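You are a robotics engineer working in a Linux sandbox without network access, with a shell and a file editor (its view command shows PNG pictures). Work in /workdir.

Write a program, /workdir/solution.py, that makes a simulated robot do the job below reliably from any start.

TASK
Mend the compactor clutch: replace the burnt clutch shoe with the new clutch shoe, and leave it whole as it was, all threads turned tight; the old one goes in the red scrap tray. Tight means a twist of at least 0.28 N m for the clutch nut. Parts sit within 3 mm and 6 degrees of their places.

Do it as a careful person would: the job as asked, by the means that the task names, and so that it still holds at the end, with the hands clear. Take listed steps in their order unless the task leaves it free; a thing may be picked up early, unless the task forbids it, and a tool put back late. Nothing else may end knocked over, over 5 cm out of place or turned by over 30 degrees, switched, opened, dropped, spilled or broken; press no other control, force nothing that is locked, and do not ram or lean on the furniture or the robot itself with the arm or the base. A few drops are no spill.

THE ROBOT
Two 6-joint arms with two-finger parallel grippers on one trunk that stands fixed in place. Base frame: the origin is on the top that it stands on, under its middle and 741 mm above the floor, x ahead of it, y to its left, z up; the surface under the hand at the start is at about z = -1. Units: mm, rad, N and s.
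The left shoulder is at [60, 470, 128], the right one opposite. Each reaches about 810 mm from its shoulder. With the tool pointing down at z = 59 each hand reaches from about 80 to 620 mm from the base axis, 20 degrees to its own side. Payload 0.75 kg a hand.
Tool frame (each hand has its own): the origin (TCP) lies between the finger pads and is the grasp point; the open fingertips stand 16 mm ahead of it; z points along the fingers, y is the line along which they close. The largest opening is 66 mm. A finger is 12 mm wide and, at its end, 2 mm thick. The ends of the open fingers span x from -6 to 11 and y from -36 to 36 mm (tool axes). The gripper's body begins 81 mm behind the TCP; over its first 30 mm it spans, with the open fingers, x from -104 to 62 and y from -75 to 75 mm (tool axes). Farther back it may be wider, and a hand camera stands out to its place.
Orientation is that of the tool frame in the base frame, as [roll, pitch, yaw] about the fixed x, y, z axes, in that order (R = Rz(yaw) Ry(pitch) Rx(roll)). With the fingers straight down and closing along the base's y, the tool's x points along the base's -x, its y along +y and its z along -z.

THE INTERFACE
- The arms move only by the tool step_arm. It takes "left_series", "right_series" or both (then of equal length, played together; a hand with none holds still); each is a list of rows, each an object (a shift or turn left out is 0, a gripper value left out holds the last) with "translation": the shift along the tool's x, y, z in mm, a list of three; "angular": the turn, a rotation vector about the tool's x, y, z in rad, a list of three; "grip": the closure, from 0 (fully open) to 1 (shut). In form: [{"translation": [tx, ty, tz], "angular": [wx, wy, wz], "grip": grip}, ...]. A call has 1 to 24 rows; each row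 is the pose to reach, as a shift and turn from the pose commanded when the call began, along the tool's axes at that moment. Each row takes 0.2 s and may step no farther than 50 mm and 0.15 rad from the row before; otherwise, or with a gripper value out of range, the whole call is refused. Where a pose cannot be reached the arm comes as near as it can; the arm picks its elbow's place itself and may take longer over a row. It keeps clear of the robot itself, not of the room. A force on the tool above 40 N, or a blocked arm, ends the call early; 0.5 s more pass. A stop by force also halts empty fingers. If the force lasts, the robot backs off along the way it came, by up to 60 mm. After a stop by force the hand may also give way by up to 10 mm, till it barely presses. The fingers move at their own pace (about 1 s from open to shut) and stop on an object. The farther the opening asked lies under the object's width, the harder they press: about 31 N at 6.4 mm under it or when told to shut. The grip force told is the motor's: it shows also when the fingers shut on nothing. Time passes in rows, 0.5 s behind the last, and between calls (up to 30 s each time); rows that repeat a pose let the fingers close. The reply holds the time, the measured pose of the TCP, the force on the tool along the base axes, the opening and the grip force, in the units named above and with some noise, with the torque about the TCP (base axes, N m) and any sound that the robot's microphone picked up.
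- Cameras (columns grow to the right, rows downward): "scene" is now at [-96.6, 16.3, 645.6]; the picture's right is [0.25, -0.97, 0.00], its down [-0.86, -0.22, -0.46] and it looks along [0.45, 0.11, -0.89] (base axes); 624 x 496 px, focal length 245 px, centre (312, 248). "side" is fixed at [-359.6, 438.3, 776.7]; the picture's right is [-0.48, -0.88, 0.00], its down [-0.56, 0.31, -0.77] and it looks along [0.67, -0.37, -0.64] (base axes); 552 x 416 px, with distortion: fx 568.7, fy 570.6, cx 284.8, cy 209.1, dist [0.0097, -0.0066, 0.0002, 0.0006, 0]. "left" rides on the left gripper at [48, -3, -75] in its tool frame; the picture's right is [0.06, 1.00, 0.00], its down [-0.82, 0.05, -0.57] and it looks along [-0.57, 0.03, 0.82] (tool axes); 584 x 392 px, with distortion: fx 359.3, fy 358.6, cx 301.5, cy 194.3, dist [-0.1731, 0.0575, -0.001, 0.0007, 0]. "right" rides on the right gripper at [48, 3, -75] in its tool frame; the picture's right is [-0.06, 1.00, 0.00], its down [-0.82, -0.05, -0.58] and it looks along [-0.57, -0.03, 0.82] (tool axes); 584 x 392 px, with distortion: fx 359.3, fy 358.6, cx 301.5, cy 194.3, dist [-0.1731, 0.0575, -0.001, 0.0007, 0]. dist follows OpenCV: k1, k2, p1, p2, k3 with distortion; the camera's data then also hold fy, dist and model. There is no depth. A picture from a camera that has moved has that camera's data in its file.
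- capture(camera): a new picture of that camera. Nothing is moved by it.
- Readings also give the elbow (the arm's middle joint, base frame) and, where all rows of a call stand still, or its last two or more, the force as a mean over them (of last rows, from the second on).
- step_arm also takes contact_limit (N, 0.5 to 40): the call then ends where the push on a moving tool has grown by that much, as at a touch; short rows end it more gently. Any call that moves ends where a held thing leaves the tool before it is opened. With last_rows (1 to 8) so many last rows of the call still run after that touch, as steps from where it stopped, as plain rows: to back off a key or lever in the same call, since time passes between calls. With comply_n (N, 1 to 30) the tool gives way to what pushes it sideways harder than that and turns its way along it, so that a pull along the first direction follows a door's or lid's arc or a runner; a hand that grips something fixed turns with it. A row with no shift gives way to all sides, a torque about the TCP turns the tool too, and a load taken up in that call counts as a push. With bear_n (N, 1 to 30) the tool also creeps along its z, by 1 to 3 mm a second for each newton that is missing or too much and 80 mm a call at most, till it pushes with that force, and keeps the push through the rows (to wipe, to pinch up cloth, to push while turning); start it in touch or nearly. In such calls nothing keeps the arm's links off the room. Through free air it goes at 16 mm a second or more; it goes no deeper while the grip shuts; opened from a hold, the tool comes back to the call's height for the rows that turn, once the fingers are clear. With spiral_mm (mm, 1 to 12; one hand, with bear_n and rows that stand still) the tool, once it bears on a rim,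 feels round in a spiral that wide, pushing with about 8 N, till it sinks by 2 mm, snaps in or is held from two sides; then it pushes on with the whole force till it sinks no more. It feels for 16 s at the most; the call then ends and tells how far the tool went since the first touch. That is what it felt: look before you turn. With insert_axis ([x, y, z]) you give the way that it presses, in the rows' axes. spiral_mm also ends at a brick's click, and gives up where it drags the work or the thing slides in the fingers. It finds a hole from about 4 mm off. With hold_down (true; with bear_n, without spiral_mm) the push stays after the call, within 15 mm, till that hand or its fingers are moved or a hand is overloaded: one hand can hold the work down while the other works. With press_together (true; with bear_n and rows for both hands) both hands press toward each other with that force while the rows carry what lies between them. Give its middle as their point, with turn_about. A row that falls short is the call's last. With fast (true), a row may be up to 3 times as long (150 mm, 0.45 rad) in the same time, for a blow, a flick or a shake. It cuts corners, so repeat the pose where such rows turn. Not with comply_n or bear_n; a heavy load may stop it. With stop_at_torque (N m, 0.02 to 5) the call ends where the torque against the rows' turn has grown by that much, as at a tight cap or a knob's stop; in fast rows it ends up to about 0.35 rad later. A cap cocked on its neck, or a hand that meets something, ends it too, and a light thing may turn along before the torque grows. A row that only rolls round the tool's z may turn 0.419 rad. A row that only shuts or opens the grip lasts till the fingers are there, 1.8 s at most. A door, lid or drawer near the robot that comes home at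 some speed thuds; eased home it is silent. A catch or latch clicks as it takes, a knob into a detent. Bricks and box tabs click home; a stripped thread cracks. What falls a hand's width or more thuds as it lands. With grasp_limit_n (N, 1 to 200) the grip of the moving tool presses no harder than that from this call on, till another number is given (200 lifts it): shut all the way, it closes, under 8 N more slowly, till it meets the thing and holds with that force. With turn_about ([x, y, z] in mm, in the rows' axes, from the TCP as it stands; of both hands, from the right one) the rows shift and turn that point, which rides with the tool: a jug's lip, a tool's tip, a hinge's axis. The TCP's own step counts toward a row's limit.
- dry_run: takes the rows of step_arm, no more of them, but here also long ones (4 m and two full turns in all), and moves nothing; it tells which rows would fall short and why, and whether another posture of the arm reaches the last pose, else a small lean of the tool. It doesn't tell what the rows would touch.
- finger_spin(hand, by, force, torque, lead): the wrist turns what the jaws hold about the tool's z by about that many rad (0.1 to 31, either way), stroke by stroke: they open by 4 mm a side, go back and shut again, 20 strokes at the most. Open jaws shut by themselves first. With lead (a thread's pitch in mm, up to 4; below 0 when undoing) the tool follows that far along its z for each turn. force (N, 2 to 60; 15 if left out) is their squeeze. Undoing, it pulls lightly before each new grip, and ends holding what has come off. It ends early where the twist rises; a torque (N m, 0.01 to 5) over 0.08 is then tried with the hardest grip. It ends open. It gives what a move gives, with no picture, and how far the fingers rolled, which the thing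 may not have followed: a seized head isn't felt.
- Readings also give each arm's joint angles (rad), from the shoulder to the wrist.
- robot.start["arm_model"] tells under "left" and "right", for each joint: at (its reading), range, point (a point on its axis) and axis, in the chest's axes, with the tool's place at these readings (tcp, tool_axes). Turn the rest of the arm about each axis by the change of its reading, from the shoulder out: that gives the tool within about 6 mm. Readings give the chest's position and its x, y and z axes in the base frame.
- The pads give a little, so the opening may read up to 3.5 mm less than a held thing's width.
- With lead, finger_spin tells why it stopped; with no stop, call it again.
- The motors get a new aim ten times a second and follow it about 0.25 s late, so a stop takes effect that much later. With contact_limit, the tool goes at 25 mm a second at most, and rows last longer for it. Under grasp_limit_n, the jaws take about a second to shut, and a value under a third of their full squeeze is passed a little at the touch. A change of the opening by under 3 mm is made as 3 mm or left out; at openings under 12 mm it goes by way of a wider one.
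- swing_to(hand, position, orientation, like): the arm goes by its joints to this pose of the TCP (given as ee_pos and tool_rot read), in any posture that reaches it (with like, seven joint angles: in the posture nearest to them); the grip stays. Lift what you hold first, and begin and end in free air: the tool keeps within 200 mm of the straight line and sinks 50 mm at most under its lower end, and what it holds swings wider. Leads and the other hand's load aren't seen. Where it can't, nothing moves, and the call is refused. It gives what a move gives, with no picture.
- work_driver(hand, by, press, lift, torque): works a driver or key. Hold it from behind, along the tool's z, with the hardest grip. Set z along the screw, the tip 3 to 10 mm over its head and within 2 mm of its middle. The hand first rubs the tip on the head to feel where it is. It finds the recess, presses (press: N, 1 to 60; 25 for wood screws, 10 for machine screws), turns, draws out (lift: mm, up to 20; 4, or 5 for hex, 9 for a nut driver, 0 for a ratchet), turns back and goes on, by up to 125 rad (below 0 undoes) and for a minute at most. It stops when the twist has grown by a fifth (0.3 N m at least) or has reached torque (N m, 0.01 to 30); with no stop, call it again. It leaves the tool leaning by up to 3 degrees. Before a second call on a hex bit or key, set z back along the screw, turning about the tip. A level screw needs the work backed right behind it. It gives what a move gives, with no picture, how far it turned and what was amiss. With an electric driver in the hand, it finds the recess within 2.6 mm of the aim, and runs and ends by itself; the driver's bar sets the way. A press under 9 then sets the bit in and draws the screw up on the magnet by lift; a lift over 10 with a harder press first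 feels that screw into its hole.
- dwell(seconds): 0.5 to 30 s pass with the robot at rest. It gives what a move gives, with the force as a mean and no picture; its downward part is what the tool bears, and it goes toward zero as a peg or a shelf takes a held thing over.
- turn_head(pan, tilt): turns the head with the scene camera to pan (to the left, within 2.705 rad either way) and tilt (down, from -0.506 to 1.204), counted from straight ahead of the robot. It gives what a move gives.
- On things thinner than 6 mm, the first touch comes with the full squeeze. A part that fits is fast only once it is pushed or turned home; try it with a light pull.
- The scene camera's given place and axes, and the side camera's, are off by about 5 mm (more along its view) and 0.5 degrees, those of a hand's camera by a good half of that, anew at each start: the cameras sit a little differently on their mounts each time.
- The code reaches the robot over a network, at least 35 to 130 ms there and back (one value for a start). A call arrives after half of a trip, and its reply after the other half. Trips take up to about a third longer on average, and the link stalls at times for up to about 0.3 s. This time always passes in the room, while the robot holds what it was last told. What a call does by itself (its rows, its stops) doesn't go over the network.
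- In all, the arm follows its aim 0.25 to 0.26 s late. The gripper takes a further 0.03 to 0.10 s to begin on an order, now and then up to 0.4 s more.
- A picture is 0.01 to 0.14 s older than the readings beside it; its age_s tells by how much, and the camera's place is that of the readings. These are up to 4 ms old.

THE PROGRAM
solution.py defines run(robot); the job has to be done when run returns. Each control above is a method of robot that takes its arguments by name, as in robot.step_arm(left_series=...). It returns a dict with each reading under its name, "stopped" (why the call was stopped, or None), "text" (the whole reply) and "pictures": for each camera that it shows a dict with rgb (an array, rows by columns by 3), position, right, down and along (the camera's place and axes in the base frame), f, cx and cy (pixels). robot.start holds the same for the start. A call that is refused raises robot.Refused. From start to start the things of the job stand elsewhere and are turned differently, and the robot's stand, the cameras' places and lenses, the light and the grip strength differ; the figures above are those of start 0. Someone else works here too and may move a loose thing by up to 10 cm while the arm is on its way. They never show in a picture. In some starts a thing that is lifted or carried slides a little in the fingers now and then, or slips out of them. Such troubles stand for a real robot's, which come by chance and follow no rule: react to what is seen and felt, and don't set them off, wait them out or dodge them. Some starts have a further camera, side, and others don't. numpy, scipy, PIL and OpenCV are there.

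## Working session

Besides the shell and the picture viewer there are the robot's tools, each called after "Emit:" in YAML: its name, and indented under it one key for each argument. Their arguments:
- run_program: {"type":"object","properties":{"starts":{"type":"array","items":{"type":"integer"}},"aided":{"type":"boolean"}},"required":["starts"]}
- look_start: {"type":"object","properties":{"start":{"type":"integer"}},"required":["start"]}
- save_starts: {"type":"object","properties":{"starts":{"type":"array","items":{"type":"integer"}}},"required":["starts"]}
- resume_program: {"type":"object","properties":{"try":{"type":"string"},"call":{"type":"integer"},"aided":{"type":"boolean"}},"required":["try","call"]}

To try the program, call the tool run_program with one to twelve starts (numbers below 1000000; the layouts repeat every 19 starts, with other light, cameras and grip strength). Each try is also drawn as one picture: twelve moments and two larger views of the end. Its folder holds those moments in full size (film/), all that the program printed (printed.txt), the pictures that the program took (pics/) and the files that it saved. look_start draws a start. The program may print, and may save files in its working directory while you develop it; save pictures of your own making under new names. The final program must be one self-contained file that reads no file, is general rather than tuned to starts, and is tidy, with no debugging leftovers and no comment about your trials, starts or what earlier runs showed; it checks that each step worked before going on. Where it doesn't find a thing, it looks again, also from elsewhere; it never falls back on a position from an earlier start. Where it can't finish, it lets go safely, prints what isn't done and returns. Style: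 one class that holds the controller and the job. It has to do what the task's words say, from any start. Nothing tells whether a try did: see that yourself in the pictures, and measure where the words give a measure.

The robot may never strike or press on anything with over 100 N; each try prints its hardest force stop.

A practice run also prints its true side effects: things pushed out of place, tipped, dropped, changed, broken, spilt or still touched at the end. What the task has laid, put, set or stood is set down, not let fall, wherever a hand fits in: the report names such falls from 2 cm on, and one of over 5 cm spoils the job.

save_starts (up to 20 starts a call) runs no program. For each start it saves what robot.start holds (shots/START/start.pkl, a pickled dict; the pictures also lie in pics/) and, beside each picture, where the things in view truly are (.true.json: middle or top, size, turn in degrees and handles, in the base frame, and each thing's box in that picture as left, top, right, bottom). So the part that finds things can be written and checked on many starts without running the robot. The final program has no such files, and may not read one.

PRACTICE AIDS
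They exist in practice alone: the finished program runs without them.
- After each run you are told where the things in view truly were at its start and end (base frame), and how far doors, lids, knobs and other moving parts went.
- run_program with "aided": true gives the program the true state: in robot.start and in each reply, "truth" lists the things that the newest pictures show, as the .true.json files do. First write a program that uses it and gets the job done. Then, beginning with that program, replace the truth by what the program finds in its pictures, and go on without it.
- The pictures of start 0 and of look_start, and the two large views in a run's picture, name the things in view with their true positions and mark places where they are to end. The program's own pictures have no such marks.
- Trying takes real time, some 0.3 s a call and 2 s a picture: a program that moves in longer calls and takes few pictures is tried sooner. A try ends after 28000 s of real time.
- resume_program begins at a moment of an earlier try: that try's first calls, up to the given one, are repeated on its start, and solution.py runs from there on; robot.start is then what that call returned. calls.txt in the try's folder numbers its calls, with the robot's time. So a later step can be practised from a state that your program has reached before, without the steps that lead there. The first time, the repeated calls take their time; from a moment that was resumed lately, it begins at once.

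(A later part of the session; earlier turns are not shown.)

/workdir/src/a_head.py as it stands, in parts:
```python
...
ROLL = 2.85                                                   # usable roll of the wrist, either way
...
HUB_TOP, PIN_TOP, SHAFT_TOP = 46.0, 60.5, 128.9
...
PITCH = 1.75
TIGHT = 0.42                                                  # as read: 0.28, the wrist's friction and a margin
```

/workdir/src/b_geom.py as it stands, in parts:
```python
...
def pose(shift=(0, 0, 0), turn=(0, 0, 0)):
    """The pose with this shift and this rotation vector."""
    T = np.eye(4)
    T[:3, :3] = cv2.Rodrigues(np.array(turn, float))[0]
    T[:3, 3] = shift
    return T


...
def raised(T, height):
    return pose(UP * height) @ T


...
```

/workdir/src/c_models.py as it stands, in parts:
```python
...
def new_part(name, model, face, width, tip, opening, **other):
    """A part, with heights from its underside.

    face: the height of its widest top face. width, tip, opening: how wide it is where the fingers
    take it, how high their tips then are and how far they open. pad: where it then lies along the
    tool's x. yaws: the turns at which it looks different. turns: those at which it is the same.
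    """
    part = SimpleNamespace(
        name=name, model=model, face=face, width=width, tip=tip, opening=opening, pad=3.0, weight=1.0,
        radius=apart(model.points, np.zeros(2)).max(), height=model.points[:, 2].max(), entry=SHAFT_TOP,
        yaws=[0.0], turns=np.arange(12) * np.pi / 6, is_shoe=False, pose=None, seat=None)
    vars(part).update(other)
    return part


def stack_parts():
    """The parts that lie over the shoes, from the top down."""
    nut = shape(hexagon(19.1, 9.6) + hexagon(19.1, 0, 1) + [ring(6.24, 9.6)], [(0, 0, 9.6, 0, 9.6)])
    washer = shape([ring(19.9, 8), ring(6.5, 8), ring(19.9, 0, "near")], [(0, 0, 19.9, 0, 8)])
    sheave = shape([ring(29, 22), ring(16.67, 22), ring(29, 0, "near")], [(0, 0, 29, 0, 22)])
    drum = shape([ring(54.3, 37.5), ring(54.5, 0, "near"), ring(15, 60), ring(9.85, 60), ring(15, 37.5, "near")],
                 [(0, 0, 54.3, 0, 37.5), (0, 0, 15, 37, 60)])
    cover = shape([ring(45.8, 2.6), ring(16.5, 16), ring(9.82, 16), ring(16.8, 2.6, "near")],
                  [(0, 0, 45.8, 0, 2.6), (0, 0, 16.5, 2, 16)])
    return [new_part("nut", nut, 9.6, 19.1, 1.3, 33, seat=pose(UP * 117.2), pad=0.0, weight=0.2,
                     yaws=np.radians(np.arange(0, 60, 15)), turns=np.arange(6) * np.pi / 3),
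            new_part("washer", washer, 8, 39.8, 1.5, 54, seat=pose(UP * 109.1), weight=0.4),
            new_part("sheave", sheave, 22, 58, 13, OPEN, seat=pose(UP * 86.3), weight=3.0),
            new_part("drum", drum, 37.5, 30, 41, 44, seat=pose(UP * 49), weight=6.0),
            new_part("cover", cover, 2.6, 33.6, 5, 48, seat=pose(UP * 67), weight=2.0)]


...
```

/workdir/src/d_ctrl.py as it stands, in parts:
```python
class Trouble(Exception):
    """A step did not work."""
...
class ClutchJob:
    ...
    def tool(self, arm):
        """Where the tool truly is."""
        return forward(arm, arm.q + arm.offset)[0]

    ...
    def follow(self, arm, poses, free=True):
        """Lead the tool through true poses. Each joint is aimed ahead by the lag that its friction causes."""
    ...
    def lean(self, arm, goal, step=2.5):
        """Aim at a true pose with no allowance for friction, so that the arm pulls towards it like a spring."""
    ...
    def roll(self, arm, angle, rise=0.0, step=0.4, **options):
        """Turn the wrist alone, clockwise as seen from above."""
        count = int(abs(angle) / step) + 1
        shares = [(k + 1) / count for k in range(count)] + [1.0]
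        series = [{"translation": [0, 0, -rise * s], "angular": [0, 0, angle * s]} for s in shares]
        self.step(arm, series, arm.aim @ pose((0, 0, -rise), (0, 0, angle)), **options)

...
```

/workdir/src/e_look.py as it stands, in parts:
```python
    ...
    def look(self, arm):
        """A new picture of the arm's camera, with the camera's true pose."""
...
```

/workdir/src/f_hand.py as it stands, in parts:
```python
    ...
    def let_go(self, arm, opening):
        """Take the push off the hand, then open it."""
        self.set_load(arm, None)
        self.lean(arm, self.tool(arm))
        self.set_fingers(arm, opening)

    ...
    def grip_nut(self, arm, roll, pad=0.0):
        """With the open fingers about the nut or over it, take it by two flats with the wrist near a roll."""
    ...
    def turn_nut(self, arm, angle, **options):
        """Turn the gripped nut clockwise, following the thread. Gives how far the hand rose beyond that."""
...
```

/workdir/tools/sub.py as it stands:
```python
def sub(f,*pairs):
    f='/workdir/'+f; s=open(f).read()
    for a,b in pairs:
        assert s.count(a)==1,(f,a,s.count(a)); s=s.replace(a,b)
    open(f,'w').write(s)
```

```bash
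cd /workdir && cat src/e_look.py
```

```text
    # ------------------------------------------------------------ looking

    def capture(self, camera):
        return view_of(self.robot.capture(camera=camera)["pictures"][camera])

    def overview(self):
        view = self.capture("scene")
        view.camera[:3, 3] += self.scene_shift
        return view

    def look(self, arm):
        """A new picture of the arm's camera, with the camera's true pose."""
        view = self.capture(arm.name)
        q = backward(arm, view.camera @ inverse(arm.read_mount), arm.q)
        view.q = q if q is not None and np.abs(q - arm.q).max() < 0.02 else arm.q
        if arm.mount_fit is None:
            self.find_mount(arm, view)
        view.camera = forward(arm, view.q + arm.offset)[0] @ arm.mount
        mask_fingers(view, arm.mount, arm.gap)
        return view

    def look_at(self, place, distance, turns=(0, 0.7, -0.7, 1.4, -1.4, 2.1, -2.1), arms=None):
        """Take a picture of a place from the best free pose, or give None if there is none."""
        options, solids = [], self.solids()
        screens = solids[apart(solids, place) > solids[:, 2] + 1]
        for arm in arms or [arm for arm in self.arms if arm.calibrated]:
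            for turn in turns:
                for lean in (0, 0.3, 0.55):
                    T = downward(place, self.bearing(arm, place) + turn) @ pose(turn=(0, -lean, 0))
                    T = T @ pose(-apply(arm.mount, UP * distance))
                    if self.headroom(apply(T, hand_points(OPEN)), solids, 0) > 10:
                        screened = hidden(place + grid(20, 20), (T @ arm.mount)[:3, 3], screens).mean()
                        options.append((self.strain(arm, T) + 4 * lean + 5 * screened + 3 * (arm is not self.arm), arm, T))
        cost, arm, T = min(options, key=lambda option: option[0], default=(np.inf, None, None))
        if cost == np.inf:
            return None
        self.travel(arm, T)
        if arm.gap < OPEN - 4:
            self.set_fingers(arm, OPEN)
        return self.look(arm)

    def best_fit(self, view, model, guesses, spread, reaches=(7, 5, 3, 2), pivot=(0, 0, 0)):
        """The best of the fits from several guesses (poses in the camera's frame)."""
        return max((fit_edges(view, model, guess, spread, reaches, pivot) for guess in guesses),
                   key=lambda fit: fit.count * fit.support)

    # ------------------------------------------------------------ calibration

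    def find_mount(self, arm, view):
        """Measure how the camera sits on the hand from the outlines of the fingers."""
        fingers = finger_edges(arm.gap)
        guesses = scan_edges(view, fingers, inverse(arm.read_mount), grid(9, 0.75, np.arange(-8, 8.1, 2)), 2.5)
        fit = self.best_fit(view, fingers, guesses, [3] * 3 + [0.007] * 3, (9, 6, 4, 3, 2))
        if fit.support > 0.7:
            arm.mount_fit, arm.mount = fit, inverse(fit.seen)

    def sight_clutch(self, arm, view, radius):
        """Find the whole clutch in a picture, within a radius of where it is thought to be."""
        model, shifts = stack_model(), grid(radius, max(1.0, radius / 24), np.arange(-3, 4) * radius / 12)
        guesses = scan_edges(view, model, inverse(view.camera) @ self.clutch, shifts, 2.5)
        if not self.sightings:
            guesses = [guesses[0] @ upright((0, 0, 0), yaw) for yaw in np.radians(np.arange(0, 180, 6))]
        spread = [4] * 3 + [0.06 if radius > 20 else 0.02] * 3
        fit = self.best_fit(view, model, guesses, spread, (9, 7, 5, 3, 2, 2), UP * 80)
        if fit.support < 0.65 or fit.count < 100 or arm.mount_fit is None:
            return False
        if not self.sightings:
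            self.clutch_guess = upright(self.clutch[:3, 3], yaw_of(view.camera @ fit.seen))
        doubt = fit.doubt + np.diag([0.3] * 3 + [0.0015] * 3) ** 2
        self.sightings.append(SimpleNamespace(arm=arm, q=view.q, seen=fit.seen,
                                              weight=np.linalg.inv(np.linalg.cholesky(doubt))))
        return True

    def fit_arms(self):
        """Fit the joints' offsets, the cameras' mounts and the clutch's place to all sightings of it."""
        arms = [arm for arm in self.arms if any(s.arm is arm for s in self.sightings)]
        pivot = pose(UP * 80)
        mount_floor = np.diag([0.1] * 3 + [0.001] * 3) ** 2
        mount_roots = [np.linalg.cholesky(arm.mount_fit.doubt + mount_floor) for arm in arms]

        def unpack(x):
            clutch = self.clutch_guess @ upright(x[:3] * [10, 10, 8], 0.1 * x[3])
            blocks = x[4:].reshape(-1, 2, 6)
            mounts = [root @ block[1] for root, block in zip(mount_roots, blocks)]
            return clutch, {arm.name: (block[0] * JOINT_DOUBT, inverse(arm.mount_fit.seen @ pose(m[:3], m[3:])))
                            for arm, block, m in zip(arms, blocks, mounts)}

        def misses(x):
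            clutch, state = unpack(x)
            terms = [x]
            for s in self.sightings:
                offset, mount = state[s.arm.name]
                found = forward(s.arm, s.q + offset)[0] @ mount @ s.seen
                terms.append(s.weight @ twist_of(inverse(clutch @ pivot) @ found @ pivot))
            return np.concatenate(terms)

        result = least_squares(misses, np.zeros(4 + 12 * len(arms)), loss="soft_l1", f_scale=2.5, max_nfev=15)
        clutch, state = unpack(result.x)
        self.place_clutch(clutch)
        for arm in arms:
            arm.offset, arm.mount = state[arm.name]

    def place_clutch(self, T):
        self.clutch = T
        for part in self.stack:
            part.pose = T @ part.seat

    def calibrate(self, arm):
        """Look at the whole clutch from several sides, and learn the arm's errors from that."""
        count = 0
        for turn, distance in ((0, 290), (0, 210), (-0.6, 200), (-1.3, 200), (1.3, 200), (0.6, 200)):
            view = self.look_at(apply(self.clutch, UP * 85), distance if count else 290, [turn], [arm])
            if view and self.sight_clutch(arm, view, (55, 14, 10, 6)[min(count, 3)]):
                self.fit_arms()
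                count += 1
        arm.calibrated = count > 0

    # ------------------------------------------------------------ finding things

    def survey(self):
        """Get the arms out of the way, find the clutch, calibrate on it and map the table."""
        for arm in self.arms:
            self.withdraw(arm)
        for pan in (0.0, 0.4, -0.4):
            self.call("turn_head", pan=pan, tilt=1.1)
            view = self.overview()
            kinds = kinds_at(view, 93)
            score = (share_around(kinds.red, 19, 31) * share_around(kinds.dark, 36, 50)
                     * share_around(~kinds.red, 40, 70) ** 3 * share_around(kinds.bare, 100, 130))
            for cell in peaks(score, 15, 0.02, 2):
                self.place_clutch(upright((*PLAN[cell], 0)))
                near, far = sorted(self.arms, key=lambda arm: apart(arm.shoulder, PLAN[cell]))
                self.calibrate(near)
                if near.calibrated:
                    self.calibrate(far)
                    self.scene_shift = self.clutch[:3, 3] - [*PLAN[cell], 0]
                    view.camera[:3, 3] += self.scene_shift
                    return self.map_table(view)
                self.withdraw(near)
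        raise Trouble("the clutch was not found")

    def map_table(self, view):
        """Find the tray and the new shoe. All else is taken to be a hill that rises from its outline."""
        self.find_tray(view)
        guesses = self.spot_new_shoe(view)
        self.fresh.pose = upright(guesses[0]) if guesses else None
        other = cv2.medianBlur(np.uint8(~kinds_at(view, self.table).bare), 5) > 0
        cells = np.c_[PLAN[other], np.full(other.sum(), self.table)]
        solids = self.solids()[2:]
        known = self.surface(cells, solids, 28) > self.table
        other[other] = ~(known | hidden(cells, view.camera[:3, 3], solids + [0, 0, 20, 0, 0]))
        self.ground = np.clip(20 + 1.4 * room_in(other), 0, 270) * maximum_filter(other, 5)

    def spot_new_shoe(self, view):
        """Places where something small and yellow lies on the bare table."""
        kinds = kinds_at(view, self.table + 15)
        score = share_around(kinds.yellow, 0, 30) * share_around(kinds.bare, 48, 64) ** 2
        return [np.r_[PLAN[cell], self.table] for cell in peaks(score, 15, 0.015, 3)]

    def find_tray(self, view):
        """Lay the tray's outline over as much red and as little bare table as can be."""
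        kinds = kinds_at(view, self.table + 0.65 * TRAY_RIM)
        evidence = np.float32(kinds.red) - kinds.bare
        span = np.arange(-26, 27) * CELL
        around = np.dstack(np.meshgrid(span, span))
        yaws = np.radians(np.arange(0, 180, 5))
        kernels = [np.float32(within(upright((0, 0, 0), yaw), TRAY_HALF + 6, around)) for yaw in yaws]
        scores = np.array([cv2.filter2D(evidence, -1, kernel / kernel.sum()) for kernel in kernels])
        turn, *cell = np.unravel_index(scores.argmax(), scores.shape)
        if scores.max() > 0.35:
            self.tray = upright((*PLAN[tuple(cell)], self.table), yaws[turn])
        return scores.max() > 0.35

    def find_burnt_shoe(self):
        """Measure the seats of the three shoes, and tell the burnt one by its dark top."""
        model = hub_model()
        top = np.array([(x, y, 20) for x in (-8, -4, 0, 4) for y in (-23, -6, 0, 6, 23)], float)
        for turn in (0, 1.2, -1.2, 0.6, -0.6):
            view = self.look_at(apply(self.clutch, UP * 70), 215, [turn])
            if view is None:
                continue
            seen = inverse(view.camera) @ self.clutch
            guesses = [seen @ upright((0, 0, 0), yaw) for yaw in np.radians(np.arange(0, 120, 5))]
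            fit = self.best_fit(view, model, guesses, [0.7] * 3 + [0.004, 0.004, 0.05])
            hub = upright((0, 0, 0), yaw_of(inverse(seen) @ fit.seen))
            seats = [hub @ shoe_seat(number) for number in range(3)]
            lights = []
            for seat in seats:
                points = apply(self.clutch @ seat, top)
                colours, shown = colours_at(view, points, points[0, 2])
                shown &= ~hidden(points, view.camera[:3, 3], self.solids() + [0, 0, 2, 0, 0])
                lights.append(np.median(colours[shown, :2]) if shown.sum() > 3 else np.nan)
            order = np.argsort(lights)
            if fit.support > 0.6 and lights[order[0]] < 0.75 * lights[order[1]]:
                for shoe, number in zip([self.burnt] + self.sound, order):
                    shoe.seat, shoe.pose = seats[number], self.clutch @ seats[number]
                self.fresh.seat = self.burnt.seat
                return
        raise Trouble("the burnt shoe could not be told from the others")

    def fit_part(self, view, part, guesses, spread, least=0.68):
        """Measure a part's pose in a picture, beginning at guesses of it. Tells whether it is there."""
        solids = self.solids(part)
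        solids = solids[apart(solids, guesses[0][:3, 3]) < 150]
        frame = upright(guesses[0][:3, 3], yaw_of(guesses[0]))
        model = shape([moved_edges(np.eye(4), part.model)], part.model.solids + moved_solids(inverse(frame), solids))
        fit = self.best_fit(view, model, [inverse(view.camera) @ T for T in guesses], spread, pivot=UP * part.face)
        if fit.support < least or fit.count < 30:
            return False
        part.pose = view.camera @ fit.seen
        return True

    def refit(self, view, part, radius, tilt, least=0.6):
        """Measure a part that is close to where it is thought to be."""
        seen = inverse(view.camera) @ part.pose
        guesses = [part.pose] + [view.camera @ T for T in scan_edges(view, part.model, seen, grid(radius, 0.7), 2.0, 2)]
        if len(part.yaws) > 1:
            guesses += [T @ upright((0, 0, 0), turn) for T in guesses[:2] for turn in (part.yaws[1], -part.yaws[1])]
        return self.fit_part(view, part, guesses, [2, 2, 1.5, tilt, tilt, 0.1], least)

    def spot(self, view, part, centre, radius):
        """The likeliest poses of a part that lies on the table or on something, about a centre."""
        span = np.arange(-int(radius + part.radius), int(radius + part.radius) + 1)
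        places = np.dstack(np.meshgrid(span, span)) + centre[:2]
        solids = self.solids(part)
        levels = np.round(self.surface(places, solids[apart(solids, centre) < radius + 60]) - self.table)
        levels[apart(places, centre) > radius] = -1
        found = []
        for level, area in zip(*np.unique(levels, return_counts=True)):
            if 0 <= level < 120 and area > 300:
                scores = face_scores(view, part, places, self.table + level) * (levels == level)
                for cell in peaks(scores.max(0), 7, 0.2, 3):
                    turns = scores[:, cell[0], cell[1]]
                    found.append((turns.max(), upright((*places[cell], self.table + level), part.yaws[turns.argmax()])))
        return [T for _, T in sorted(found, key=lambda entry: -entry[0])[:4]]

    def see_close(self, part, place, turns=(0, 0.7, -0.7, 1.4, -1.4, 2.1, -2.1)):
        """Look for a part from close by. Tells whether it is there."""
        view = self.look_at(place + UP * part.height, 135 + 1.3 * part.radius, turns)
        if view is None:
            return False
        if part.seat is not None and apart((self.clutch @ part.seat)[:3, 3], place) < 12:
            seat = self.clutch @ part.seat
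            turned = [seat] if part.is_shoe else [seat @ upright((0, 0, 0), yaw) for yaw in part.yaws]
            for height in np.arange(0, part.entry - part.seat[2, 3] + 2, 3):
                if self.fit_part(view, part, [raised(T, height) for T in turned], [0.8, 0.8, 2, 0.02, 0.02, 0.1]):
                    return True
        return any(self.fit_part(view, part, [T], [3, 3, 1.5, 0.015, 0.015, 0.1]) for T in self.spot(view, part, place, 35))

    def find(self, part):
        """Look for a part where it was last, then ever farther around, with either hand."""
        last = (self.clutch if part.pose is None else part.pose)[:3, 3].copy()
        if self.see_close(part, last) or self.see_close(part, last, (1.0, -1.0)):
            return
        if part is self.fresh and any(self.see_close(part, place) for place in self.spot_new_shoe(self.overview())):
            return
        for shift in sorted(grid(400, 160), key=np.linalg.norm):
            centre = np.r_[last[:2], self.table] + shift
            view = self.look_at(centre, 360)
            for T in self.spot(view, part, centre, 150) if view else []:
                fit = fit_edges(view, part.model, inverse(view.camera) @ T, [3, 3, 3, 0.02, 0.02, 0.1], (4, 3, 2))
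                if fit.support > 0.6 and self.see_close(part, T[:3, 3]):
                    return
        raise Lost(f"the {part.name} was not found")

    def where(self, part):
        """Whether a part is in its seat, in the tray or on the table clear of the clutch."""
        place = part.pose[:3, 3]
        if part.seat is not None:
            miss = inverse(self.clutch @ part.seat) @ part.pose
            home = self.threaded if part is self.nut else abs(miss[2, 3]) < 2.2
            if home and apart(miss[:3, 3], np.zeros(2)) < 2.5 and tilt_of(miss) < 0.08:
                return SEAT
        if self.tray is not None and within(self.tray, TRAY_HALF, place):
            return TRAY if place[2] < self.table + TRAY_FLOOR + 10 else None
        return TABLE if apart(place, self.clutch[:3, 3]) > 90 + part.radius and place[2] < self.table + 7 else None

    def free_spot(self, part, arms):
        """A clear place on the table that these arms reach. The strip that both reach is kept for passing parts."""
        bare = cv2.medianBlur(np.uint8(kinds_at(self.overview(), self.table).bare), 3) > 0
        room = room_in(bare & (self.surface(PLAN, self.solids(part), 3) <= self.table))
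        distance = apart(PLAN, self.clutch[:3, 3])
        flaws = excess(155 - distance) + excess(max(part.radius + 22, 62) - room) + excess(140 - apart(PLAN, np.zeros(2)))
        flaws += 0.3 * excess(140 - room_in(self.ground < 80))
        for arm in arms:
            flaws += excess(np.abs(apart(PLAN, arm.shoulder) - 400) - 135)
        cost = distance + 10 * flaws + 1e4 * (room < part.radius + 8)
        if len(arms) == 1:
            cost += 3 * excess(630 - np.maximum(*(apart(PLAN, arm.shoulder) for arm in self.arms)))
        if cost.min() > 1e4:
            raise Trouble(f"there is no room on the table for the {part.name}")
        return np.r_[PLAN[np.unravel_index(cost.argmin(), cost.shape)], self.table]
```

```bash
cd /workdir && cat src/f_hand.py src/g_job.py src/z_run.py
```

```text
    # ------------------------------------------------------------ handling

    def on_clutch(self, part, place):
        """Whether a pose of the part is on the shaft or the pins."""
        return part.seat is not None and apart((self.clutch @ part.seat)[:3, 3], place[:3, 3]) < 5

    def depth(self, part, place):
        """How far the part has to rise from a pose till it is free."""
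        return excess(self.table + part.entry - place[2, 3]) if self.on_clutch(part, place) else 0.0

    def above(self, part, place, height):
        """The part's pose at a height over a place. Deep on its pins a shoe is rocked outward, so that
        the inner finger stays clear of the shaft's end."""
        rock = 0.1 * np.clip((10 - height) / 8, 0, 1) if part.is_shoe and self.on_clutch(part, place) else 0.0
        return raised(place, height) @ pose(UP * part.tip, (0, rock, 0)) @ pose(-UP * part.tip)

    def effort(self, arm, part, place, grip, solids):
        """How awkward it is to take or put the part at a place with a grip."""
        low, high = (self.above(part, place, height) @ grip for height in (0, self.depth(part, place) + 18))
        strain = max(self.strain(arm, low), self.strain(arm, high))
        if strain == np.inf or self.on_clutch(part, place):
            return strain
        return strain + 0.3 * excess(4 - self.headroom(apply(low, hand_points(part.opening)), solids, -10))

    def places(self, part, target, spot=None):
        """The poses in which the part would be at its target."""
        if target == SEAT:
            return [self.clutch @ part.seat @ upright((0, 0, 0), turn) for turn in part.turns]
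        if target == TRAY:
            return [self.tray @ upright(UP * TRAY_FLOOR, turn) for turn in (0, np.pi)]
        return [upright(spot, turn) for turn in np.arange(12) * np.pi / 6]

    def plan(self, part, target):
        """Choose an arm, a grip and where to: the target, or a spot on the table from which it goes on."""
        arms, grips, solids = [arm for arm in self.arms if arm.calibrated], grips_on(part), self.solids(part)

        def onward(arm, grip):
            if target == TABLE:
                return 0.0
            if target == SEAT and not grip.plain:
                return np.inf
            return min(self.effort(arm, part, place, grip.pose, solids) for place in self.places(part, target))

        usable = [grip for grip in grips if grip.plain or not self.on_clutch(part, part.pose)]
        options = [(self.effort(arm, part, part.pose, grip.pose, solids) + grip.cost + min(onward(arm, grip), 6)
                    + apart(arm.shoulder, self.clutch[:3, 3]) / 100, arm, grip) for arm in arms for grip in usable]
        cost, arm, grip = min(options, key=lambda option: option[0])
        if cost == np.inf:
            raise Lost(f"the {part.name} is out of reach")
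        if target == TABLE:
            return arm, grip.pose, TABLE, self.free_spot(part, [arm])
        if onward(arm, grip) < 6:
            return arm, grip.pose, target, None
        cost, other = min(((onward(other, grip), other) for other in arms for grip in grips if grip.plain),
                          key=lambda option: option[0])
        if cost == np.inf:
            raise Lost(f"no hand can put the {part.name} {target}")
        return arm, grip.pose, TABLE, self.free_spot(part, [arm, other])

    def slide(self, arm, place, end, offset=(0, 0, 0)):
        """Move the held part up or down over a place in short steps, so that it never pushes hard.

        Gives the height at which it arrived or stuck.
        """
        part = arm.holding
        height = part.pose[2, 3] - place[2, 3]
        while abs(end - height) > 1.5:
            aim = height + np.clip(end - height, -5, 6)
            self.follow(arm, [pose(offset) @ self.above(part, place, h) @ inverse(arm.held)
                              for h in np.linspace(height, aim, 4)[1:]], free=False)
            before, height = height, part.pose[2, 3] - place[2, 3]
            if (height - before) / (aim - before) < 0.15:
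                break
        return height

    def grasp(self, arm, part):
        self.set_fingers(arm, 0)
        if not -3.5 < arm.gap - part.width < 3:
            raise Trouble(f"the fingers did not close on the {part.name}")

    def let_go(self, arm, opening):
        """Take the push off the hand, then open it."""
        self.set_load(arm, None)
        self.lean(arm, self.tool(arm))
        self.set_fingers(arm, opening)

    def check_held(self, arm):
        """Measure how the part sits in the fingers."""
        part, view = arm.holding, self.look(arm)
        if not self.refit(view, part, 7, 0.06, 0.55):
            raise Trouble(f"the {part.name} is not seen in the fingers")
        arm.held = arm.mount @ inverse(view.camera) @ part.pose

    def take(self, arm, part, grip):
        """Pick a part up, or draw it off the clutch."""
        self.use(arm)
        seated = self.on_clutch(part, part.pose)
        self.set_fingers(arm, part.opening if seated else min(OPEN, part.opening + 8))
        clear = part.height - part.tip + 9
        self.travel(arm, raised(self.above(part, part.pose, 0) @ grip, clear))
        if not self.refit(self.look(arm), part, 6, 0.015):
            raise Trouble(f"the {part.name} is no longer where it was")
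        if seated and part is self.nut:
            self.unscrew(arm)
        else:
            goal = self.above(part, part.pose, 0) @ grip
            self.settle(arm, raised(goal, clear - 3), 0.9)
            self.move(arm, goal, 3)
            self.settle(arm, goal, 1.0)
            self.grasp(arm, part)
            self.set_load(arm, part)
        place = upright(part.pose[:3, 3], yaw_of(part.pose))
        free = self.depth(part, place) + 8
        for _ in range(3):
            if self.slide(arm, place, free) > free - 4:
                return
        self.slide(arm, place, -3)
        self.let_go(arm, part.opening)
        raise Trouble(f"the {part.name} does not come off")

    def put(self, arm, target, spot):
        """Carry the held part to its target, set it down or fit it, and let go."""
        part = arm.holding
        place = self.carry(arm, target, spot)
        if target == TRAY:
            if not self.find_tray(self.overview()):
                raise Trouble("the tray is not seen")
            if apart(self.tray[:3, 3], place[:3, 3]) > 8:
                place = self.carry(arm, target, spot)
        if target == SEAT and part is self.nut:
            self.start_thread(arm, place)
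        elif target == SEAT:
            self.insert(arm, place)
        elif self.slide(arm, place, -9) > 7:
            raise Trouble(f"something is under the {part.name}")
        self.let_go(arm, part.opening)
        self.move(arm, raised(self.tool(arm), part.height - part.tip + 6), 4)

    def carry(self, arm, target, spot):
        """Bring the held part over the handiest of its places, and give that place."""
        part, solids = arm.holding, self.solids(arm.holding)
        place = min(self.places(part, target, spot),
                    key=lambda place: self.effort(arm, part, place, inverse(arm.held), solids))
        hover = raised(place, self.depth(part, place) + (42 if target == TRAY else 12))
        self.travel(arm, hover @ inverse(arm.held))
        try:
            self.check_held(arm)
        except Trouble:
            if target == SEAT:
                raise
        if not part.is_shoe:
            place = upright(place[:3, 3], yaw_of(part.pose))
        return place

    def insert(self, arm, place):
        """Lower the held part over the shaft or the pins; where it sticks, try again a little to the side."""
        part = arm.holding
        height = self.depth(part, place) + 1
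        for offset in [np.zeros(3)] * 2 + [1.8 * heading(2.4 * k) for k in range(7)]:
            start = pose(offset) @ self.above(part, place, height + 2.5) @ inverse(arm.held)
            if height > self.depth(part, place) - 2:
                self.move(arm, start, 3)
                self.settle(arm, start)
            else:
                self.slide(arm, place, height + 4, offset)
            height = self.slide(arm, place, -4, offset)
            if height < (4 if part.is_shoe else 2):
                return
        raise Trouble(f"the {part.name} does not go home")

    def bring(self, part, target):
        """Get a part to its target and see that it is there; after a mishap, find it and begin anew."""
        reason = "it did not stay"
        for _ in range(9):
            try:
                self.free_hand()
                self.find(part)
                if self.where(part) == target:
                    return
                arm, grip, stage, spot = self.plan(part, target)
                self.take(arm, part, grip)
                self.put(arm, stage, spot)
            except Lost:
                raise
            except Trouble as trouble:
                reason = trouble
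        raise Trouble(f"the {part.name} is not {target}: {reason}")

    def free_hand(self):
        """Set down what the hand still carries after a mishap, or let go of what it still pinches."""
        arm = self.arm
        if arm and arm.holding:
            part = arm.holding
            place = upright(part.pose[:3, 3], yaw_of(part.pose))
            free = self.depth(part, place) + 8
            if self.slide(arm, place, free) > free - 4:
                self.put(arm, TABLE, self.free_spot(part, [arm]))
            else:
                self.let_go(arm, part.opening)
        elif arm and self.reading[f"{arm.name}_gripper_force"] > 5:
            self.let_go(arm, min(OPEN, max(arm.gap + 10, 30)))

    # ------------------------------------------------------------ the nut

    def grip_nut(self, arm, roll, pad=0.0):
        """With the open fingers about the nut or over it, take it by two flats with the wrist near a roll."""
        nut, axis = self.nut, self.clutch[:3, 3]

        def square_on():
            now = self.tool_yaw(arm, self.tool(arm))
            wanted = now + roll - arm.roll
            yaw = wanted + wrap(yaw_of(nut.pose) + np.pi / 2 - wanted, np.pi / 3)
            return yaw, now - yaw

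        turn = square_on()[1]
        if abs(turn) > 0.05:
            self.roll(arm, turn)
        if not self.refit(self.look(arm), nut, 1.5, 0.005):
            raise Trouble("the nut is not seen on its thread")
        roll = arm.roll
        height = max(nut.pose[2, 3], self.table + nut.seat[2, 3]) + nut.tip + FINGERTIP
        goal = downward((*axis[:2], height), square_on()[0]) @ pose((-pad, 0, 0))
        if self.tool(arm)[2, 3] > height + 8:
            self.settle(arm, raised(goal, self.tool(arm)[2, 3] - height), 1.2)
            self.move(arm, goal, 3)
        self.settle(arm, goal, 0.8)
        self.grasp(arm, nut)

    def turn_nut(self, arm, angle, **options):
        """Turn the gripped nut clockwise, following the thread. Gives how far the hand rose beyond that."""
        before, roll = self.tool(arm), arm.roll
        self.roll(arm, angle, -angle * PITCH / (2 * np.pi), **options)
        turned = arm.roll - roll
        rise = turned * PITCH / (2 * np.pi)
        if not arm.holding:
            self.nut.pose = self.nut.pose @ upright(UP * rise, turned)
        return self.tool(arm)[2, 3] - before[2, 3] - rise

    def unscrew(self, arm):
        """Undo the nut stroke by stroke under a light pull, till the hand rises with it."""
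        nut = self.nut
        for _ in range(14):
            self.grip_nut(arm, 0.55 - ROLL)
            start = self.tool(arm)
            held = inverse(start) @ nut.pose
            self.lean(arm, raised(start, 6))
            gain = self.tool(arm)[2, 3] - start[2, 3] + self.turn_nut(arm, arm.roll - ROLL)
            if gain > 2 and nut.pose[2, 3] > self.table + SHAFT_TOP - 4 or nut.pose[2, 3] > self.table + SHAFT_TOP:
                nut.pose, self.threaded = self.tool(arm) @ held, False
                return self.set_load(arm, nut)
            self.let_go(arm, nut.opening)
        raise Trouble("the nut does not come undone")

    def start_thread(self, arm, place):
        """Set the held nut on the shaft's end and turn it under a light push till it holds against a pull."""
        nut = self.nut
        if apart(arm.held[:3, 3], np.zeros(2)) > 2 or tilt_of(arm.held) > 0.12:
            raise Trouble("the nut sits askew in the fingers")
        for offset in [np.zeros(3)] * 2 + [heading(2.1 * k) for k in range(3)]:
            self.roll(arm, arm.roll - ROLL + 0.1)
            top = downward(place[:3, 3] + UP * self.depth(nut, place) + offset, self.tool_yaw(arm, self.tool(arm)))
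            top = top @ pose(-arm.held[:3, 3])
            self.move(arm, raised(top, 3), 3)
            self.settle(arm, raised(top, 3), 0.5)
            self.follow(arm, [raised(top, height) for height in (1.5, 0, -1.5, -3, -4)], free=False)
            self.turn_nut(arm, arm.roll + ROLL, step=0.25, stop_at_torque=0.15)
            cocked, low = self.reading["stopped"], self.tool(arm)
            if cocked:
                self.turn_nut(arm, arm.roll - ROLL)
            self.follow(arm, [raised(low, height) for height in (1.5, 3, 4.5)], free=False)
            if self.tool(arm)[2, 3] < low[2, 3] + 1.5:
                self.threaded = True
                return
            self.move(arm, raised(top, 6), 3)
        raise Trouble("the nut does not take the thread")

    def run_down(self, arm):
        """Turn the nut down till it bears on the washer."""
        for _ in range(14):
            self.grip_nut(arm, ROLL - 0.55)
            self.lean(arm, self.tool(arm))
            self.turn_nut(arm, arm.roll + ROLL, step=0.25, stop_at_torque=0.12)
            bears = self.reading["stopped"]
            self.let_go(arm, self.nut.opening)
            if bears and self.nut.pose[2, 3] < self.table + self.nut.seat[2, 3] + 2:
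                return
        raise Trouble("the nut does not go down")

    def pull_tight(self, arm):
        """Turn the nut on in small steps till the twist is reached; take a new grip when the jaws give."""
        for _ in range(4):
            self.grip_nut(arm, 0.5)
            self.lean(arm, self.tool(arm))
            gap, twists = arm.gap, []
            while len(twists) < 40 and arm.gap < gap + 1.2 and not sum(twists[-3:]) > 3 * TIGHT:
                self.turn_nut(arm, 0.03)
                twists.append(arm.twist)
            self.let_go(arm, self.nut.opening)
            if sum(twists[-3:]) > 3 * TIGHT:
                return
        raise Trouble(f"the twist rose only to {max(twists):.2f} N m")

    def tighten(self):
        nut = self.nut
        for tries_left in (2, 1, 0):
            self.bring(nut, SEAT)
            try:
                arm, grip, _, _ = self.plan(nut, SEAT)
                self.use(arm)
                self.set_fingers(arm, nut.opening)
                self.travel(arm, raised(nut.pose @ grip, 17))
                self.run_down(arm)
                return self.pull_tight(arm)
            except Trouble:
                if not tries_left:
                    raise

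    # ------------------------------------------------------------ the job

    def scrap_burnt_shoe(self):
        self.find_burnt_shoe()
        if not self.find_tray(self.overview()) and self.tray is None:
            raise Trouble("the scrap tray was not found")
        self.bring(self.burnt, TRAY)

    def steps(self):
        yield "find the clutch", self.survey
        for part in self.stack:
            yield f"take off the {part.name}", lambda part=part: self.bring(part, TABLE)
        yield "put the burnt shoe in the scrap tray", self.scrap_burnt_shoe
        for part in [self.fresh] + self.stack[:0:-1]:
            yield f"fit the {part.name}", lambda part=part: self.bring(part, SEAT)
        yield "screw the nut on and tighten it", self.tighten

    def run(self):
        steps = list(self.steps())
        try:
            while steps:
                steps[0][1]()
                steps.pop(0)
        except Trouble as trouble:
            print(f"Stopped, as {trouble}. Not done: {'; '.join(name for name, _ in steps)}.")
        try:
            self.free_hand()
            if self.arm:
                self.withdraw(self.arm)
        except Trouble as trouble:
            print(f"The hand is not clear, as {trouble}.")


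def run(robot):
    ClutchJob(robot).run()
```

```bash
cd /workdir && cat dev/dev.py dev/full.py dev/y1.py dev/y3.py tools/lib.py tools/sub.py tools/mont.py; ls runs | tail -30; df -h . | tail -1; nproc
```

```text
import pickle, os, time, traceback, sys
np.set_printoptions(precision=2, suppress=True, linewidth=200)
STD = ('time', 'left_', 'right_', 'left joints', 'right joints', 'chest', 'head')
TRUE = dict(nut='clutch nut', washer='cup washer', sheave='belt sheave', drum='clutch drum', cover='shoe cover')
TRUE.update({'new shoe': 'clutch shoe', 'burnt shoe': 'burnt clutch shoe'})
def fmt(x):
    if isinstance(x, SimpleNamespace): return getattr(x, 'name', 'ns')
    if isinstance(x, np.ndarray) and x.shape == (4, 4): return f'<{x[:3,3].round(1)} y{np.degrees(yaw_of(x)):.0f} t{np.degrees(tilt_of(x)):.1f}>'
    if isinstance(x, (tuple, list)): return '(' + ' '.join(fmt(y) for y in x) + ')'
    if isinstance(x, float): return f'{x:.2f}'
    return str(x)
class Dev(ClutchJob):
    def __init__(self, robot):
        self.ncall = 0; self.nshow = 0; self.truth = {}; self.level = 0
        self.logf = open('log.txt', 'w'); os.makedirs('v', exist_ok=True); os.makedirs('p', exist_ok=True)
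        outer = self
        class Spy:
            Refused = robot.Refused; start = robot.start
            def __getattr__(s, name):
                def f(**k):
                    r = getattr(robot, name)(**k); outer.ncall += 1; outer.spy(name, k, r); return r
                return f
        for o in robot.start.get('truth') or []: self.truth[o['name']] = o
        self.setup(Spy())
    def setup(self, robot): ClutchJob.__init__(self, robot)
    def log(self, *a): print(f'[{self.ncall}]' + ' ' * self.level, *a, file=self.logf, flush=True)
    def spy(self, name, k, r):
        for o in r.get('truth') or []: self.truth[o['name']] = o
        ex = [l for l in r['text'].split('\n') if not l.startswith(STD) and l != 'taken']
        if ex: self.log('!!', name, *ex)
        if name == 'capture': self.lastpic = r['pictures'][k['camera']]
        elif getattr(self, 'arm', None):
            F = np.array(r[self.arm.name + '_contact_force'])
            if np.linalg.norm(F) > 18: self.log('!! force', F)
    def state(self, arm=None):
        arm = arm or self.arm
        if not arm: return ''
        T = self.tool(arm); rel = T[:3, 3] - (self.clutch[:3, 3] if self.clutch is not None else 0)
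        s = f"| {arm.name[0]} {rel.round(1)} t{np.degrees(tilt_of(T)):.1f} F{arm.force} Tz{arm.twist} gap{arm.gap}/{self.reading[arm.name + '_gripper_force']}"
        if arm.holding: s += f' part{(arm.holding.pose[:3,3]-self.clutch[:3,3]).round(1)}'
        return s
    def best_fit(self, view, model, guesses, *a, **k):
        fit = super().best_fit(view, model, guesses, *a, **k)
        fr = sys._getframe(1); name = getattr(fr.f_locals.get('part'), 'name', fr.f_code.co_name).replace(' ', '_')
        self.nshow += 1
        P, uv, n = outline(view, model, fit.seen); k = in_sight(view, uv)
        im = np.ascontiguousarray(self.lastpic['rgb'][..., ::-1]).astype(np.uint8)
        im = cv2.resize(im, None, fx=1.5, fy=1.5, interpolation=cv2.INTER_CUBIC)
        for u in uv[k]: cv2.circle(im, tuple(np.round(((u + .5) * 1.5 - .5) * 16).astype(int)), 12, (0, 255, 0), -1, cv2.LINE_AA, 4)
        im = np.ascontiguousarray(im[::-1, ::-1])
        cv2.putText(im, f'{self.ncall} {name} {fit.support:.2f}', (5, 28), 0, 1, (255, 255, 255), 2)
        cv2.imwrite(f'v/{self.ncall:04d}_{self.nshow:03d}_{name}.jpg', im, [cv2.IMWRITE_JPEG_QUALITY, 80])
        T = view.camera @ fit.seen
        self.log('see', name, 'sup %.2f n %d' % (fit.support, fit.count), (T[:3, 3] - self.clutch[:3, 3]).round(1), 'y%.1f t%.1f' % (np.degrees(yaw_of(T)), np.degrees(tilt_of(T))), self.true(name.replace('_', ' ')))
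        return fit
    def true(self, name):
        o = self.truth.get(TRUE.get(name))
        if not o: return ''
        if not hasattr(self, 'O'): self.O = np.array(self.truth['clutch drum']['centre']) - [0, 0, 79]
        return f"TRUE {np.r_[o['centre'][:2], o['foot_top_z'][0]] - self.O} y{o['yaw']} t{o['tilt']}"
    def dump(self, view):
        d = {k: v for k, v in vars(view).items() if k not in ('smooth', 'clear')}
        d['png'] = cv2.imencode('.jpg', np.asarray(self.lastpic['rgb'], np.uint8)[..., ::-1], [cv2.IMWRITE_JPEG_QUALITY, 97, cv2.IMWRITE_JPEG_SAMPLING_FACTOR, cv2.IMWRITE_JPEG_SAMPLING_FACTOR_444])[1]
        d.update(clutch=self.clutch, tray=self.tray, poses=[p.pose for p in self.parts], seats=[p.seat for p in self.parts], truth=dict(self.truth))
        if self.arm and hasattr(view, 'q'): d.update(mount=self.arm.mount, gap=self.arm.gap)
        pickle.dump(d, open(f'p/{self.ncall:04d}.pkl', 'wb')); return view
    def look(self, arm): return self.dump(super().look(arm))
    def overview(self): return self.dump(super().overview())
    def fit_arms(self):
        super().fit_arms(); self.log('cal', fmt(self.clutch), np.degrees(self.arm.offset), self.arm.mount[:3, 3])
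    def check_held(self, arm):
        b = arm.held; super().check_held(arm); d = inverse(b) @ arm.held
        self.log('held', arm.held[:3, 3], 't%.1f' % np.degrees(tilt_of(arm.held)), 'change', arm.held[:3, 3] - b[:3, 3], np.degrees(turn_of(d)))
    def mark(self, name):
        d = {k: v for k, v in self.__dict__.items() if k not in ('robot', 'logf', 'lastpic')}
        d['reading'] = {k: v for k, v in self.reading.items() if k != 'pictures'}
        pickle.dump(d, open(f'p/state_{self.ncall}.pkl', 'wb')); self.log('MARK', name, 't=%.0f' % self.reading['time'])
    def bring(self, part, target):
        self.mark(part.name + ' ' + target); return super().bring(part, target)
def trace(name, before=False):
    f = getattr(Dev, name)
    def g(self, *a, **k):
        head = f"{name} {' '.join(fmt(x) for x in a if not any(x is y for y in self.arms))}"
        if before: self.log('>', head)
        self.level += 1; n = self.ncall
        try: r = f(self, *a, **k)
        except Trouble as e:
            self.level -= 1
            if not hasattr(e, 'told'): e.told = 1; self.log('TROUBLE in', name, e, self.state())
            raise
        self.level -= 1
        if name == 'settle': head = 'settle x%d miss %.2f' % (self.ncall - n, self.miss(*a[:2]))
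        if name == 'slide': head = 'slide to %s' % fmt(a[2:])
        if not before: self.log(head, '->', fmt(r), self.state())
        return r
    setattr(Dev, name, g)
for n in 'survey find take put insert unscrew start_thread run_down pull_tight calibrate find_burnt_shoe'.split(): trace(n, True)
for n in 'plan where slide grasp let_go settle turn_nut find_tray spot_new_shoe travel'.split(): trace(n)
class Resumed(Dev):
    def __init__(self, robot, path):
        self.path = path; Dev.__init__(self, robot)
    def setup(self, robot):
        self.__dict__.update(pickle.load(open(self.path, 'rb'))); self.robot = robot
def run(robot):
    t=time.time(); j=Dev(robot); j.run(); j.log('END real %.0f cpu %.0f'%(time.time()-t,time.process_time()))
def run(robot):
    j=Dev(robot); j.survey(); nut=j.nut; j.find(nut); arm,grip,_,_=j.plan(nut,SEAT); j.use(arm); j.set_fingers(arm,33); j.travel(arm,raised(nut.pose@grip,17)); j.run_down(arm)
    j.mark('down')
    j.grip_nut(arm,.5); j.lean(arm,j.tool(arm))
    for k in range(14): j.turn_nut(arm,.04)
    j.let_go(arm,33)
    j.grip_nut(arm,.5); j.lean(arm,j.tool(arm)); j.log('FAST'); j.turn_nut(arm,.39); j.let_go(arm,33)
    j.grip_nut(arm,.5); j.log('SPIN'); j.call('finger_spin',hand=arm.name,by=1.0,force=60,torque=0.45,lead=1.75); arm.aim=forward(arm,arm.q)[0]; j.log(j.state())
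    j.refit(j.look(arm),nut,1.5,.005)
    j.look_at(apply(j.clutch,UP*20),220); j.log([(k,o.get('yaw')) for k,o in j.truth.items()])
    S=np.array(j.truth['spanner']['centre']); y=np.radians(j.truth['spanner']['yaw']); r=j.arms[1]
    for t in (0,1.4,-1.4): j.look_at(S,300,[t],[r]); j.log('spanner view')
    for e in (1,-1):
        for t in (0,1.4,-1.4): j.look_at(S+heading(y)*90*e,170,[t],[r]); j.log('spanner end')
def run(robot):
    j=Resumed(robot,'/workdir/runs/022_start6/p/state_72.pkl'); arm=j.arm; nut=j.nut; j.call('dwell',seconds=.5)
    for pad in (3.5,3.5,4.5):
        b=[]
        for k in range(8): j.roll(arm,.03); b.append(arm.twist)
        j.log('base',b)
        j.grip_nut(arm,.5,pad); j.lean(arm,j.tool(arm))
        for k in range(12): j.turn_nut(arm,.03)
        j.let_go(arm,33)
    j.refit(j.look(arm),nut,1.5,.005)
import pickle,glob,sys,time
exec(''.join(open(f).read() for f in sorted(glob.glob('/workdir/src/[a-y]_*.py'))))
np.set_printoptions(precision=2,suppress=True,linewidth=170)
def tile(ims,cols,fn='/workdir/view/a.png'):
    h=max(i.shape[0] for i in ims);w=max(i.shape[1] for i in ims)
    W=np.zeros((h*((len(ims)+cols-1)//cols),w*cols,3),np.uint8)
    for k,i in enumerate(ims): W[h*(k//cols):h*(k//cols)+i.shape[0],w*(k%cols):w*(k%cols)+i.shape[1]]=i
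    cv2.imwrite(fn,W)
def job(s=0):
    return ClutchJob(SimpleNamespace(start=pickle.load(open(f'/workdir/shots/{s%19}/start.pkl','rb'))))
def loadv(run,call,j=None):
    d=pickle.load(open(glob.glob(f'/workdir/runs/{run}/p/{call:04d}.pkl')[0],'rb')); rgb=cv2.imdecode(d['png'],1)[...,::-1]
    v=SimpleNamespace(**d); v.rgb=rgb; v.smooth=cv2.GaussianBlur(np.float32(rgb),(0,0),.7); v.clear=np.zeros(rgb.shape[:2],np.uint8); v.clear[4:-4,4:-4]=1
    if 'mount' in d: mask_fingers(v,v.mount,v.gap)
    if j:
        j.clutch,j.tray=v.clutch,v.tray
        for p,T,S in zip(j.parts,v.poses,v.seats): p.pose,p.seat=T,S
    return v
def draw(v,model,seen,sc=2.5,pad=25):
    P,uv,n=outline(v,model,seen); k=in_sight(v,uv); uv=uv[k]; off,f=nearest_edges(v,uv,n[k],2); ok=f&(abs(off)<.9)
    im=cv2.resize(np.ascontiguousarray(v.rgb[...,::-1]).astype(np.uint8),None,fx=sc,fy=sc,interpolation=cv2.INTER_CUBIC)
    for u,o in zip(uv,ok): cv2.circle(im,tuple(np.round(((u+.5)*sc-.5)*16).astype(int)),14,(0,255,0) if o else (255,0,255),-1,cv2.LINE_AA,4)
    if len(uv):
        lo=np.maximum(uv.min(0)*sc-pad,0).astype(int); hi=(uv.max(0)*sc+pad).astype(int); im=im[lo[1]:hi[1],lo[0]:hi[0]]
    return im[::-1,::-1]
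def sub(f,*pairs):
    f='/workdir/'+f; s=open(f).read()
    for a,b in pairs:
        assert s.count(a)==1,(f,a,s.count(a)); s=s.replace(a,b)
    open(f,'w').write(s)
import sys
from PIL import Image
# usage: mont.py out cols rot scale files...
out,cols,rot,sc=sys.argv[1],int(sys.argv[2]),int(sys.argv[3]),float(sys.argv[4])
ims=[Image.open(f).convert('RGB').rotate(rot) for f in sys.argv[5:]]
ims=[m.resize((int(m.width*sc),int(m.height*sc)),Image.LANCZOS) for m in ims]
w=max(m.width for m in ims);h=max(m.height for m in ims)
W=Image.new('RGB',(w*cols,h*((len(ims)+cols-1)//cols)))
for i,m in enumerate(ims): W.paste(m,(w*(i%cols),h*(i//cols)))
W.save(out)
012_start1
013_start1
014_start1
015_start1
016_start1
017_start1
018_start19
018_start20
018_start21
018_start22
018_start23
018_start24
018_start25
018_start26
018_start27
018_start28
019_start14
020_start0
021_start0
021_start6
022_start6
023_start0
023_start2
023_start3
023_start4
023_start5
023_start6
023_start7
023_start8
024_start6
/dev/vda        252G  1.9G   80G   3% /
2
```

```bash
cd /workdir && cat > /tmp/e.py <<'EOF'
exec(open('tools/sub.py').read())
sub('src/a_head.py',('TIGHT = 0.42                                                  # as read: 0.28, the wrist\'s friction and a margin',
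 'TIGHT, AMPLE = 0.28, 0.34                                     # the nut\'s twist: what is needed, what is aimed at'))
sub('src/f_hand.py',
('''            if gain > 2 and nut.pose[2, 3] > self.table + SHAFT_TOP - 4 or nut.pose[2, 3] > self.table + SHAFT_TOP:
''','''            if nut.pose[2, 3] > self.table + SHAFT_TOP - 3.5 and (gain > 2.5 or self.comes_up(arm)):
'''),
('''    def unscrew(self, arm):''','''    def comes_up(self, arm):
        """Pull lightly at the gripped nut. Tells whether it follows, being off its thread."""
        low = self.tool(arm)
        self.follow(arm, [raised(low, height) for height in (1.5, 3, 4.5)], free=False)
        return self.tool(arm)[2, 3] > low[2, 3] + 1.8

    def unscrew(self, arm):'''),
('''            cocked, low = self.reading["stopped"], self.tool(arm)
            if cocked:
                self.turn_nut(arm, arm.roll - ROLL)
            self.follow(arm, [raised(low, height) for height in (1.5, 3, 4.5)], free=False)
            if self.tool(arm)[2, 3] < low[2, 3] + 1.5:
''','''            if self.reading["stopped"]:             # cocked on the thread
                self.turn_nut(arm, arm.roll - ROLL)
            if not self.comes_up(arm):
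'''),
('''        for _ in range(4):
            self.grip_nut(arm, 0.5)
            self.lean(arm, self.tool(arm))
            gap, twists = arm.gap, []
            while len(twists) < 40 and arm.gap < gap + 1.2 and not sum(twists[-3:]) > 3 * TIGHT:
                self.turn_nut(arm, 0.03)
                twists.append(arm.twist)
            self.let_go(arm, self.nut.opening)
            if sum(twists[-3:]) > 3 * TIGHT:
                return
        raise Trouble(f"the twist rose only to {max(twists):.2f} N m")
''','''        idle, best = [], 0.0
        for _ in range(10):
            self.roll(arm, 0.03)
            idle.append(arm.twist)
        for _ in range(4):
            self.grip_nut(arm, 0.5, pad=3.5)
            self.lean(arm, self.tool(arm))
            gap, twists = arm.gap, []
            while len(twists) < 40 and arm.gap < gap + 0.9 and best < AMPLE:
                self.turn_nut(arm, 0.03)
                twists.append(arm.twist - np.mean(idle[2:]))
                best = max(best, sum(twists[-3:]) / 3)
            self.let_go(arm, self.nut.opening)
            if best >= AMPLE:
                return
        if best < TIGHT:
            raise Trouble(f"the twist rose only to {best:.2f} N m")
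'''),
('self.refit(self.look(arm), nut, 1.5, 0.005)','self.refit(self.look(arm), nut, 1.5, 0.005)'),
('aim = height + np.clip(end - height, -5, 6)','aim = height + np.clip(end - height, -4.5, 6)'),
('if not self.refit(view, part, 7, 0.06, 0.55):','if not self.refit(view, part, 7, 0.06, 0.8):'),
)
sub('src/e_look.py',
('def fit_part(self, view, part, guesses, spread, least=0.68):','def fit_part(self, view, part, guesses, spread, rigour=1.0):'),
('if fit.support < least or fit.count < 30:','if fit.support < rigour * part.clearness or fit.count < 30:'),
('def refit(self, view, part, radius, tilt, least=0.6):','def refit(self, view, part, radius, tilt, rigour=0.85):'),
('[2, 2, 1.5, tilt, tilt, 0.1], least)','[2, 2, 1.5, tilt, tilt, 0.1], rigour)'),
)
sub('src/c_models.py',
('''tool's x. yaws: the turns at which it looks different. turns: those at which it is the same.
''','''tool's x. yaws: the turns at which it looks different. turns: those at which it is the same.
    clearness: the share of its edges that has to show in a picture.
'''),
('is_shoe=False, pose=None','clearness=0.68, is_shoe=False, pose=None'),
('pad=0.0, weight=0.2,\n                     yaws','pad=0.0, weight=0.2, clearness=0.52,\n                     yaws'))
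EOF
python3 /tmp/e.py && ./build.sh dev/full.py; grep -n "see nut" runs/021_start0/log.txt | awk '{print $5}' | tr '\n' ' '; grep -n "see nut" runs/021_start6/log.txt | awk '{print $5}' | tr '\n' ' '
```

```text
0.91 0.58 0.87 0.71 0.89 0.84 0.80 0.87 0.94 0.91 0.88 0.84 1.00 0.79 0.93 0.94 
```

Emit:
run_program:
  starts: [0]
  aided: true

```text
start 0: the program ran to its end; ended at 1512 s after 965 calls; force stops 0; side effects: none; picture: runs/025_start0/film.png
truly, at the start (base frame, mm): clutch shoe middle [263.0, -234.0, 9.0], turned 38.0 degrees; clutch drum middle [315.0, 45.0, 78.0], turned -76.0 degrees; belt sheave middle [315.0, 45.0, 96.0], turned -76.0 degrees; cup washer middle [315.0, 45.0, 112.0], turned -76.0 degrees; clutch nut middle [315.0, 45.0, 122.0], turned 52.0 degrees; red scrap tray top [319.0, 356.0, 3.0], turned -72.0 degrees; scrap tray middle [319.0, 356.0, 17.0], turned -72.0 degrees; spanner middle [473.0, -147.0, 18.0], turned -75.0 degrees; leaflet middle [620.0, 23.0, 132.0], turned -70.0 degrees
truly, at the end (base frame, mm): clutch shoe middle [278.0, 35.0, 55.0], turned -165.0 degrees; clutch shoe middle [342.0, 18.0, 55.0], turned -46.0 degrees; clutch shoe middle [326.0, 82.0, 55.0], turned 74.0 degrees; shoe cover middle [501.0, 314.0, 7.0], turned -63.0 degrees; clutch drum middle [109.0, 160.0, 29.0], turned -119.0 degrees; belt sheave middle [262.0, 193.0, 10.0], turned -84.0 degrees; cup washer middle [346.0, 198.0, 3.0], turned -59.0 degrees; clutch nut middle [197.0, 146.0, 4.0], turned -149.0 degrees; burnt clutch shoe middle [325.0, 361.0, 13.0], turned -70.0 degrees; red scrap tray top [319.0, 356.0, 3.0], turned -72.0 degrees; scrap tray middle [319.0, 356.0, 17.0], turned -72.0 degrees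; leaflet middle [404.0, -214.0, 35.0], turned -65.0 degrees; spanner middle [468.0, -150.0, 19.0], turned -70.0 degrees
Stopped, as the cover is not on the clutch: the cover is not seen in the fingers. Not done: fit the cover; fit the drum; fit the sheave; fit the washer; screw the nut on and tighten it.
```

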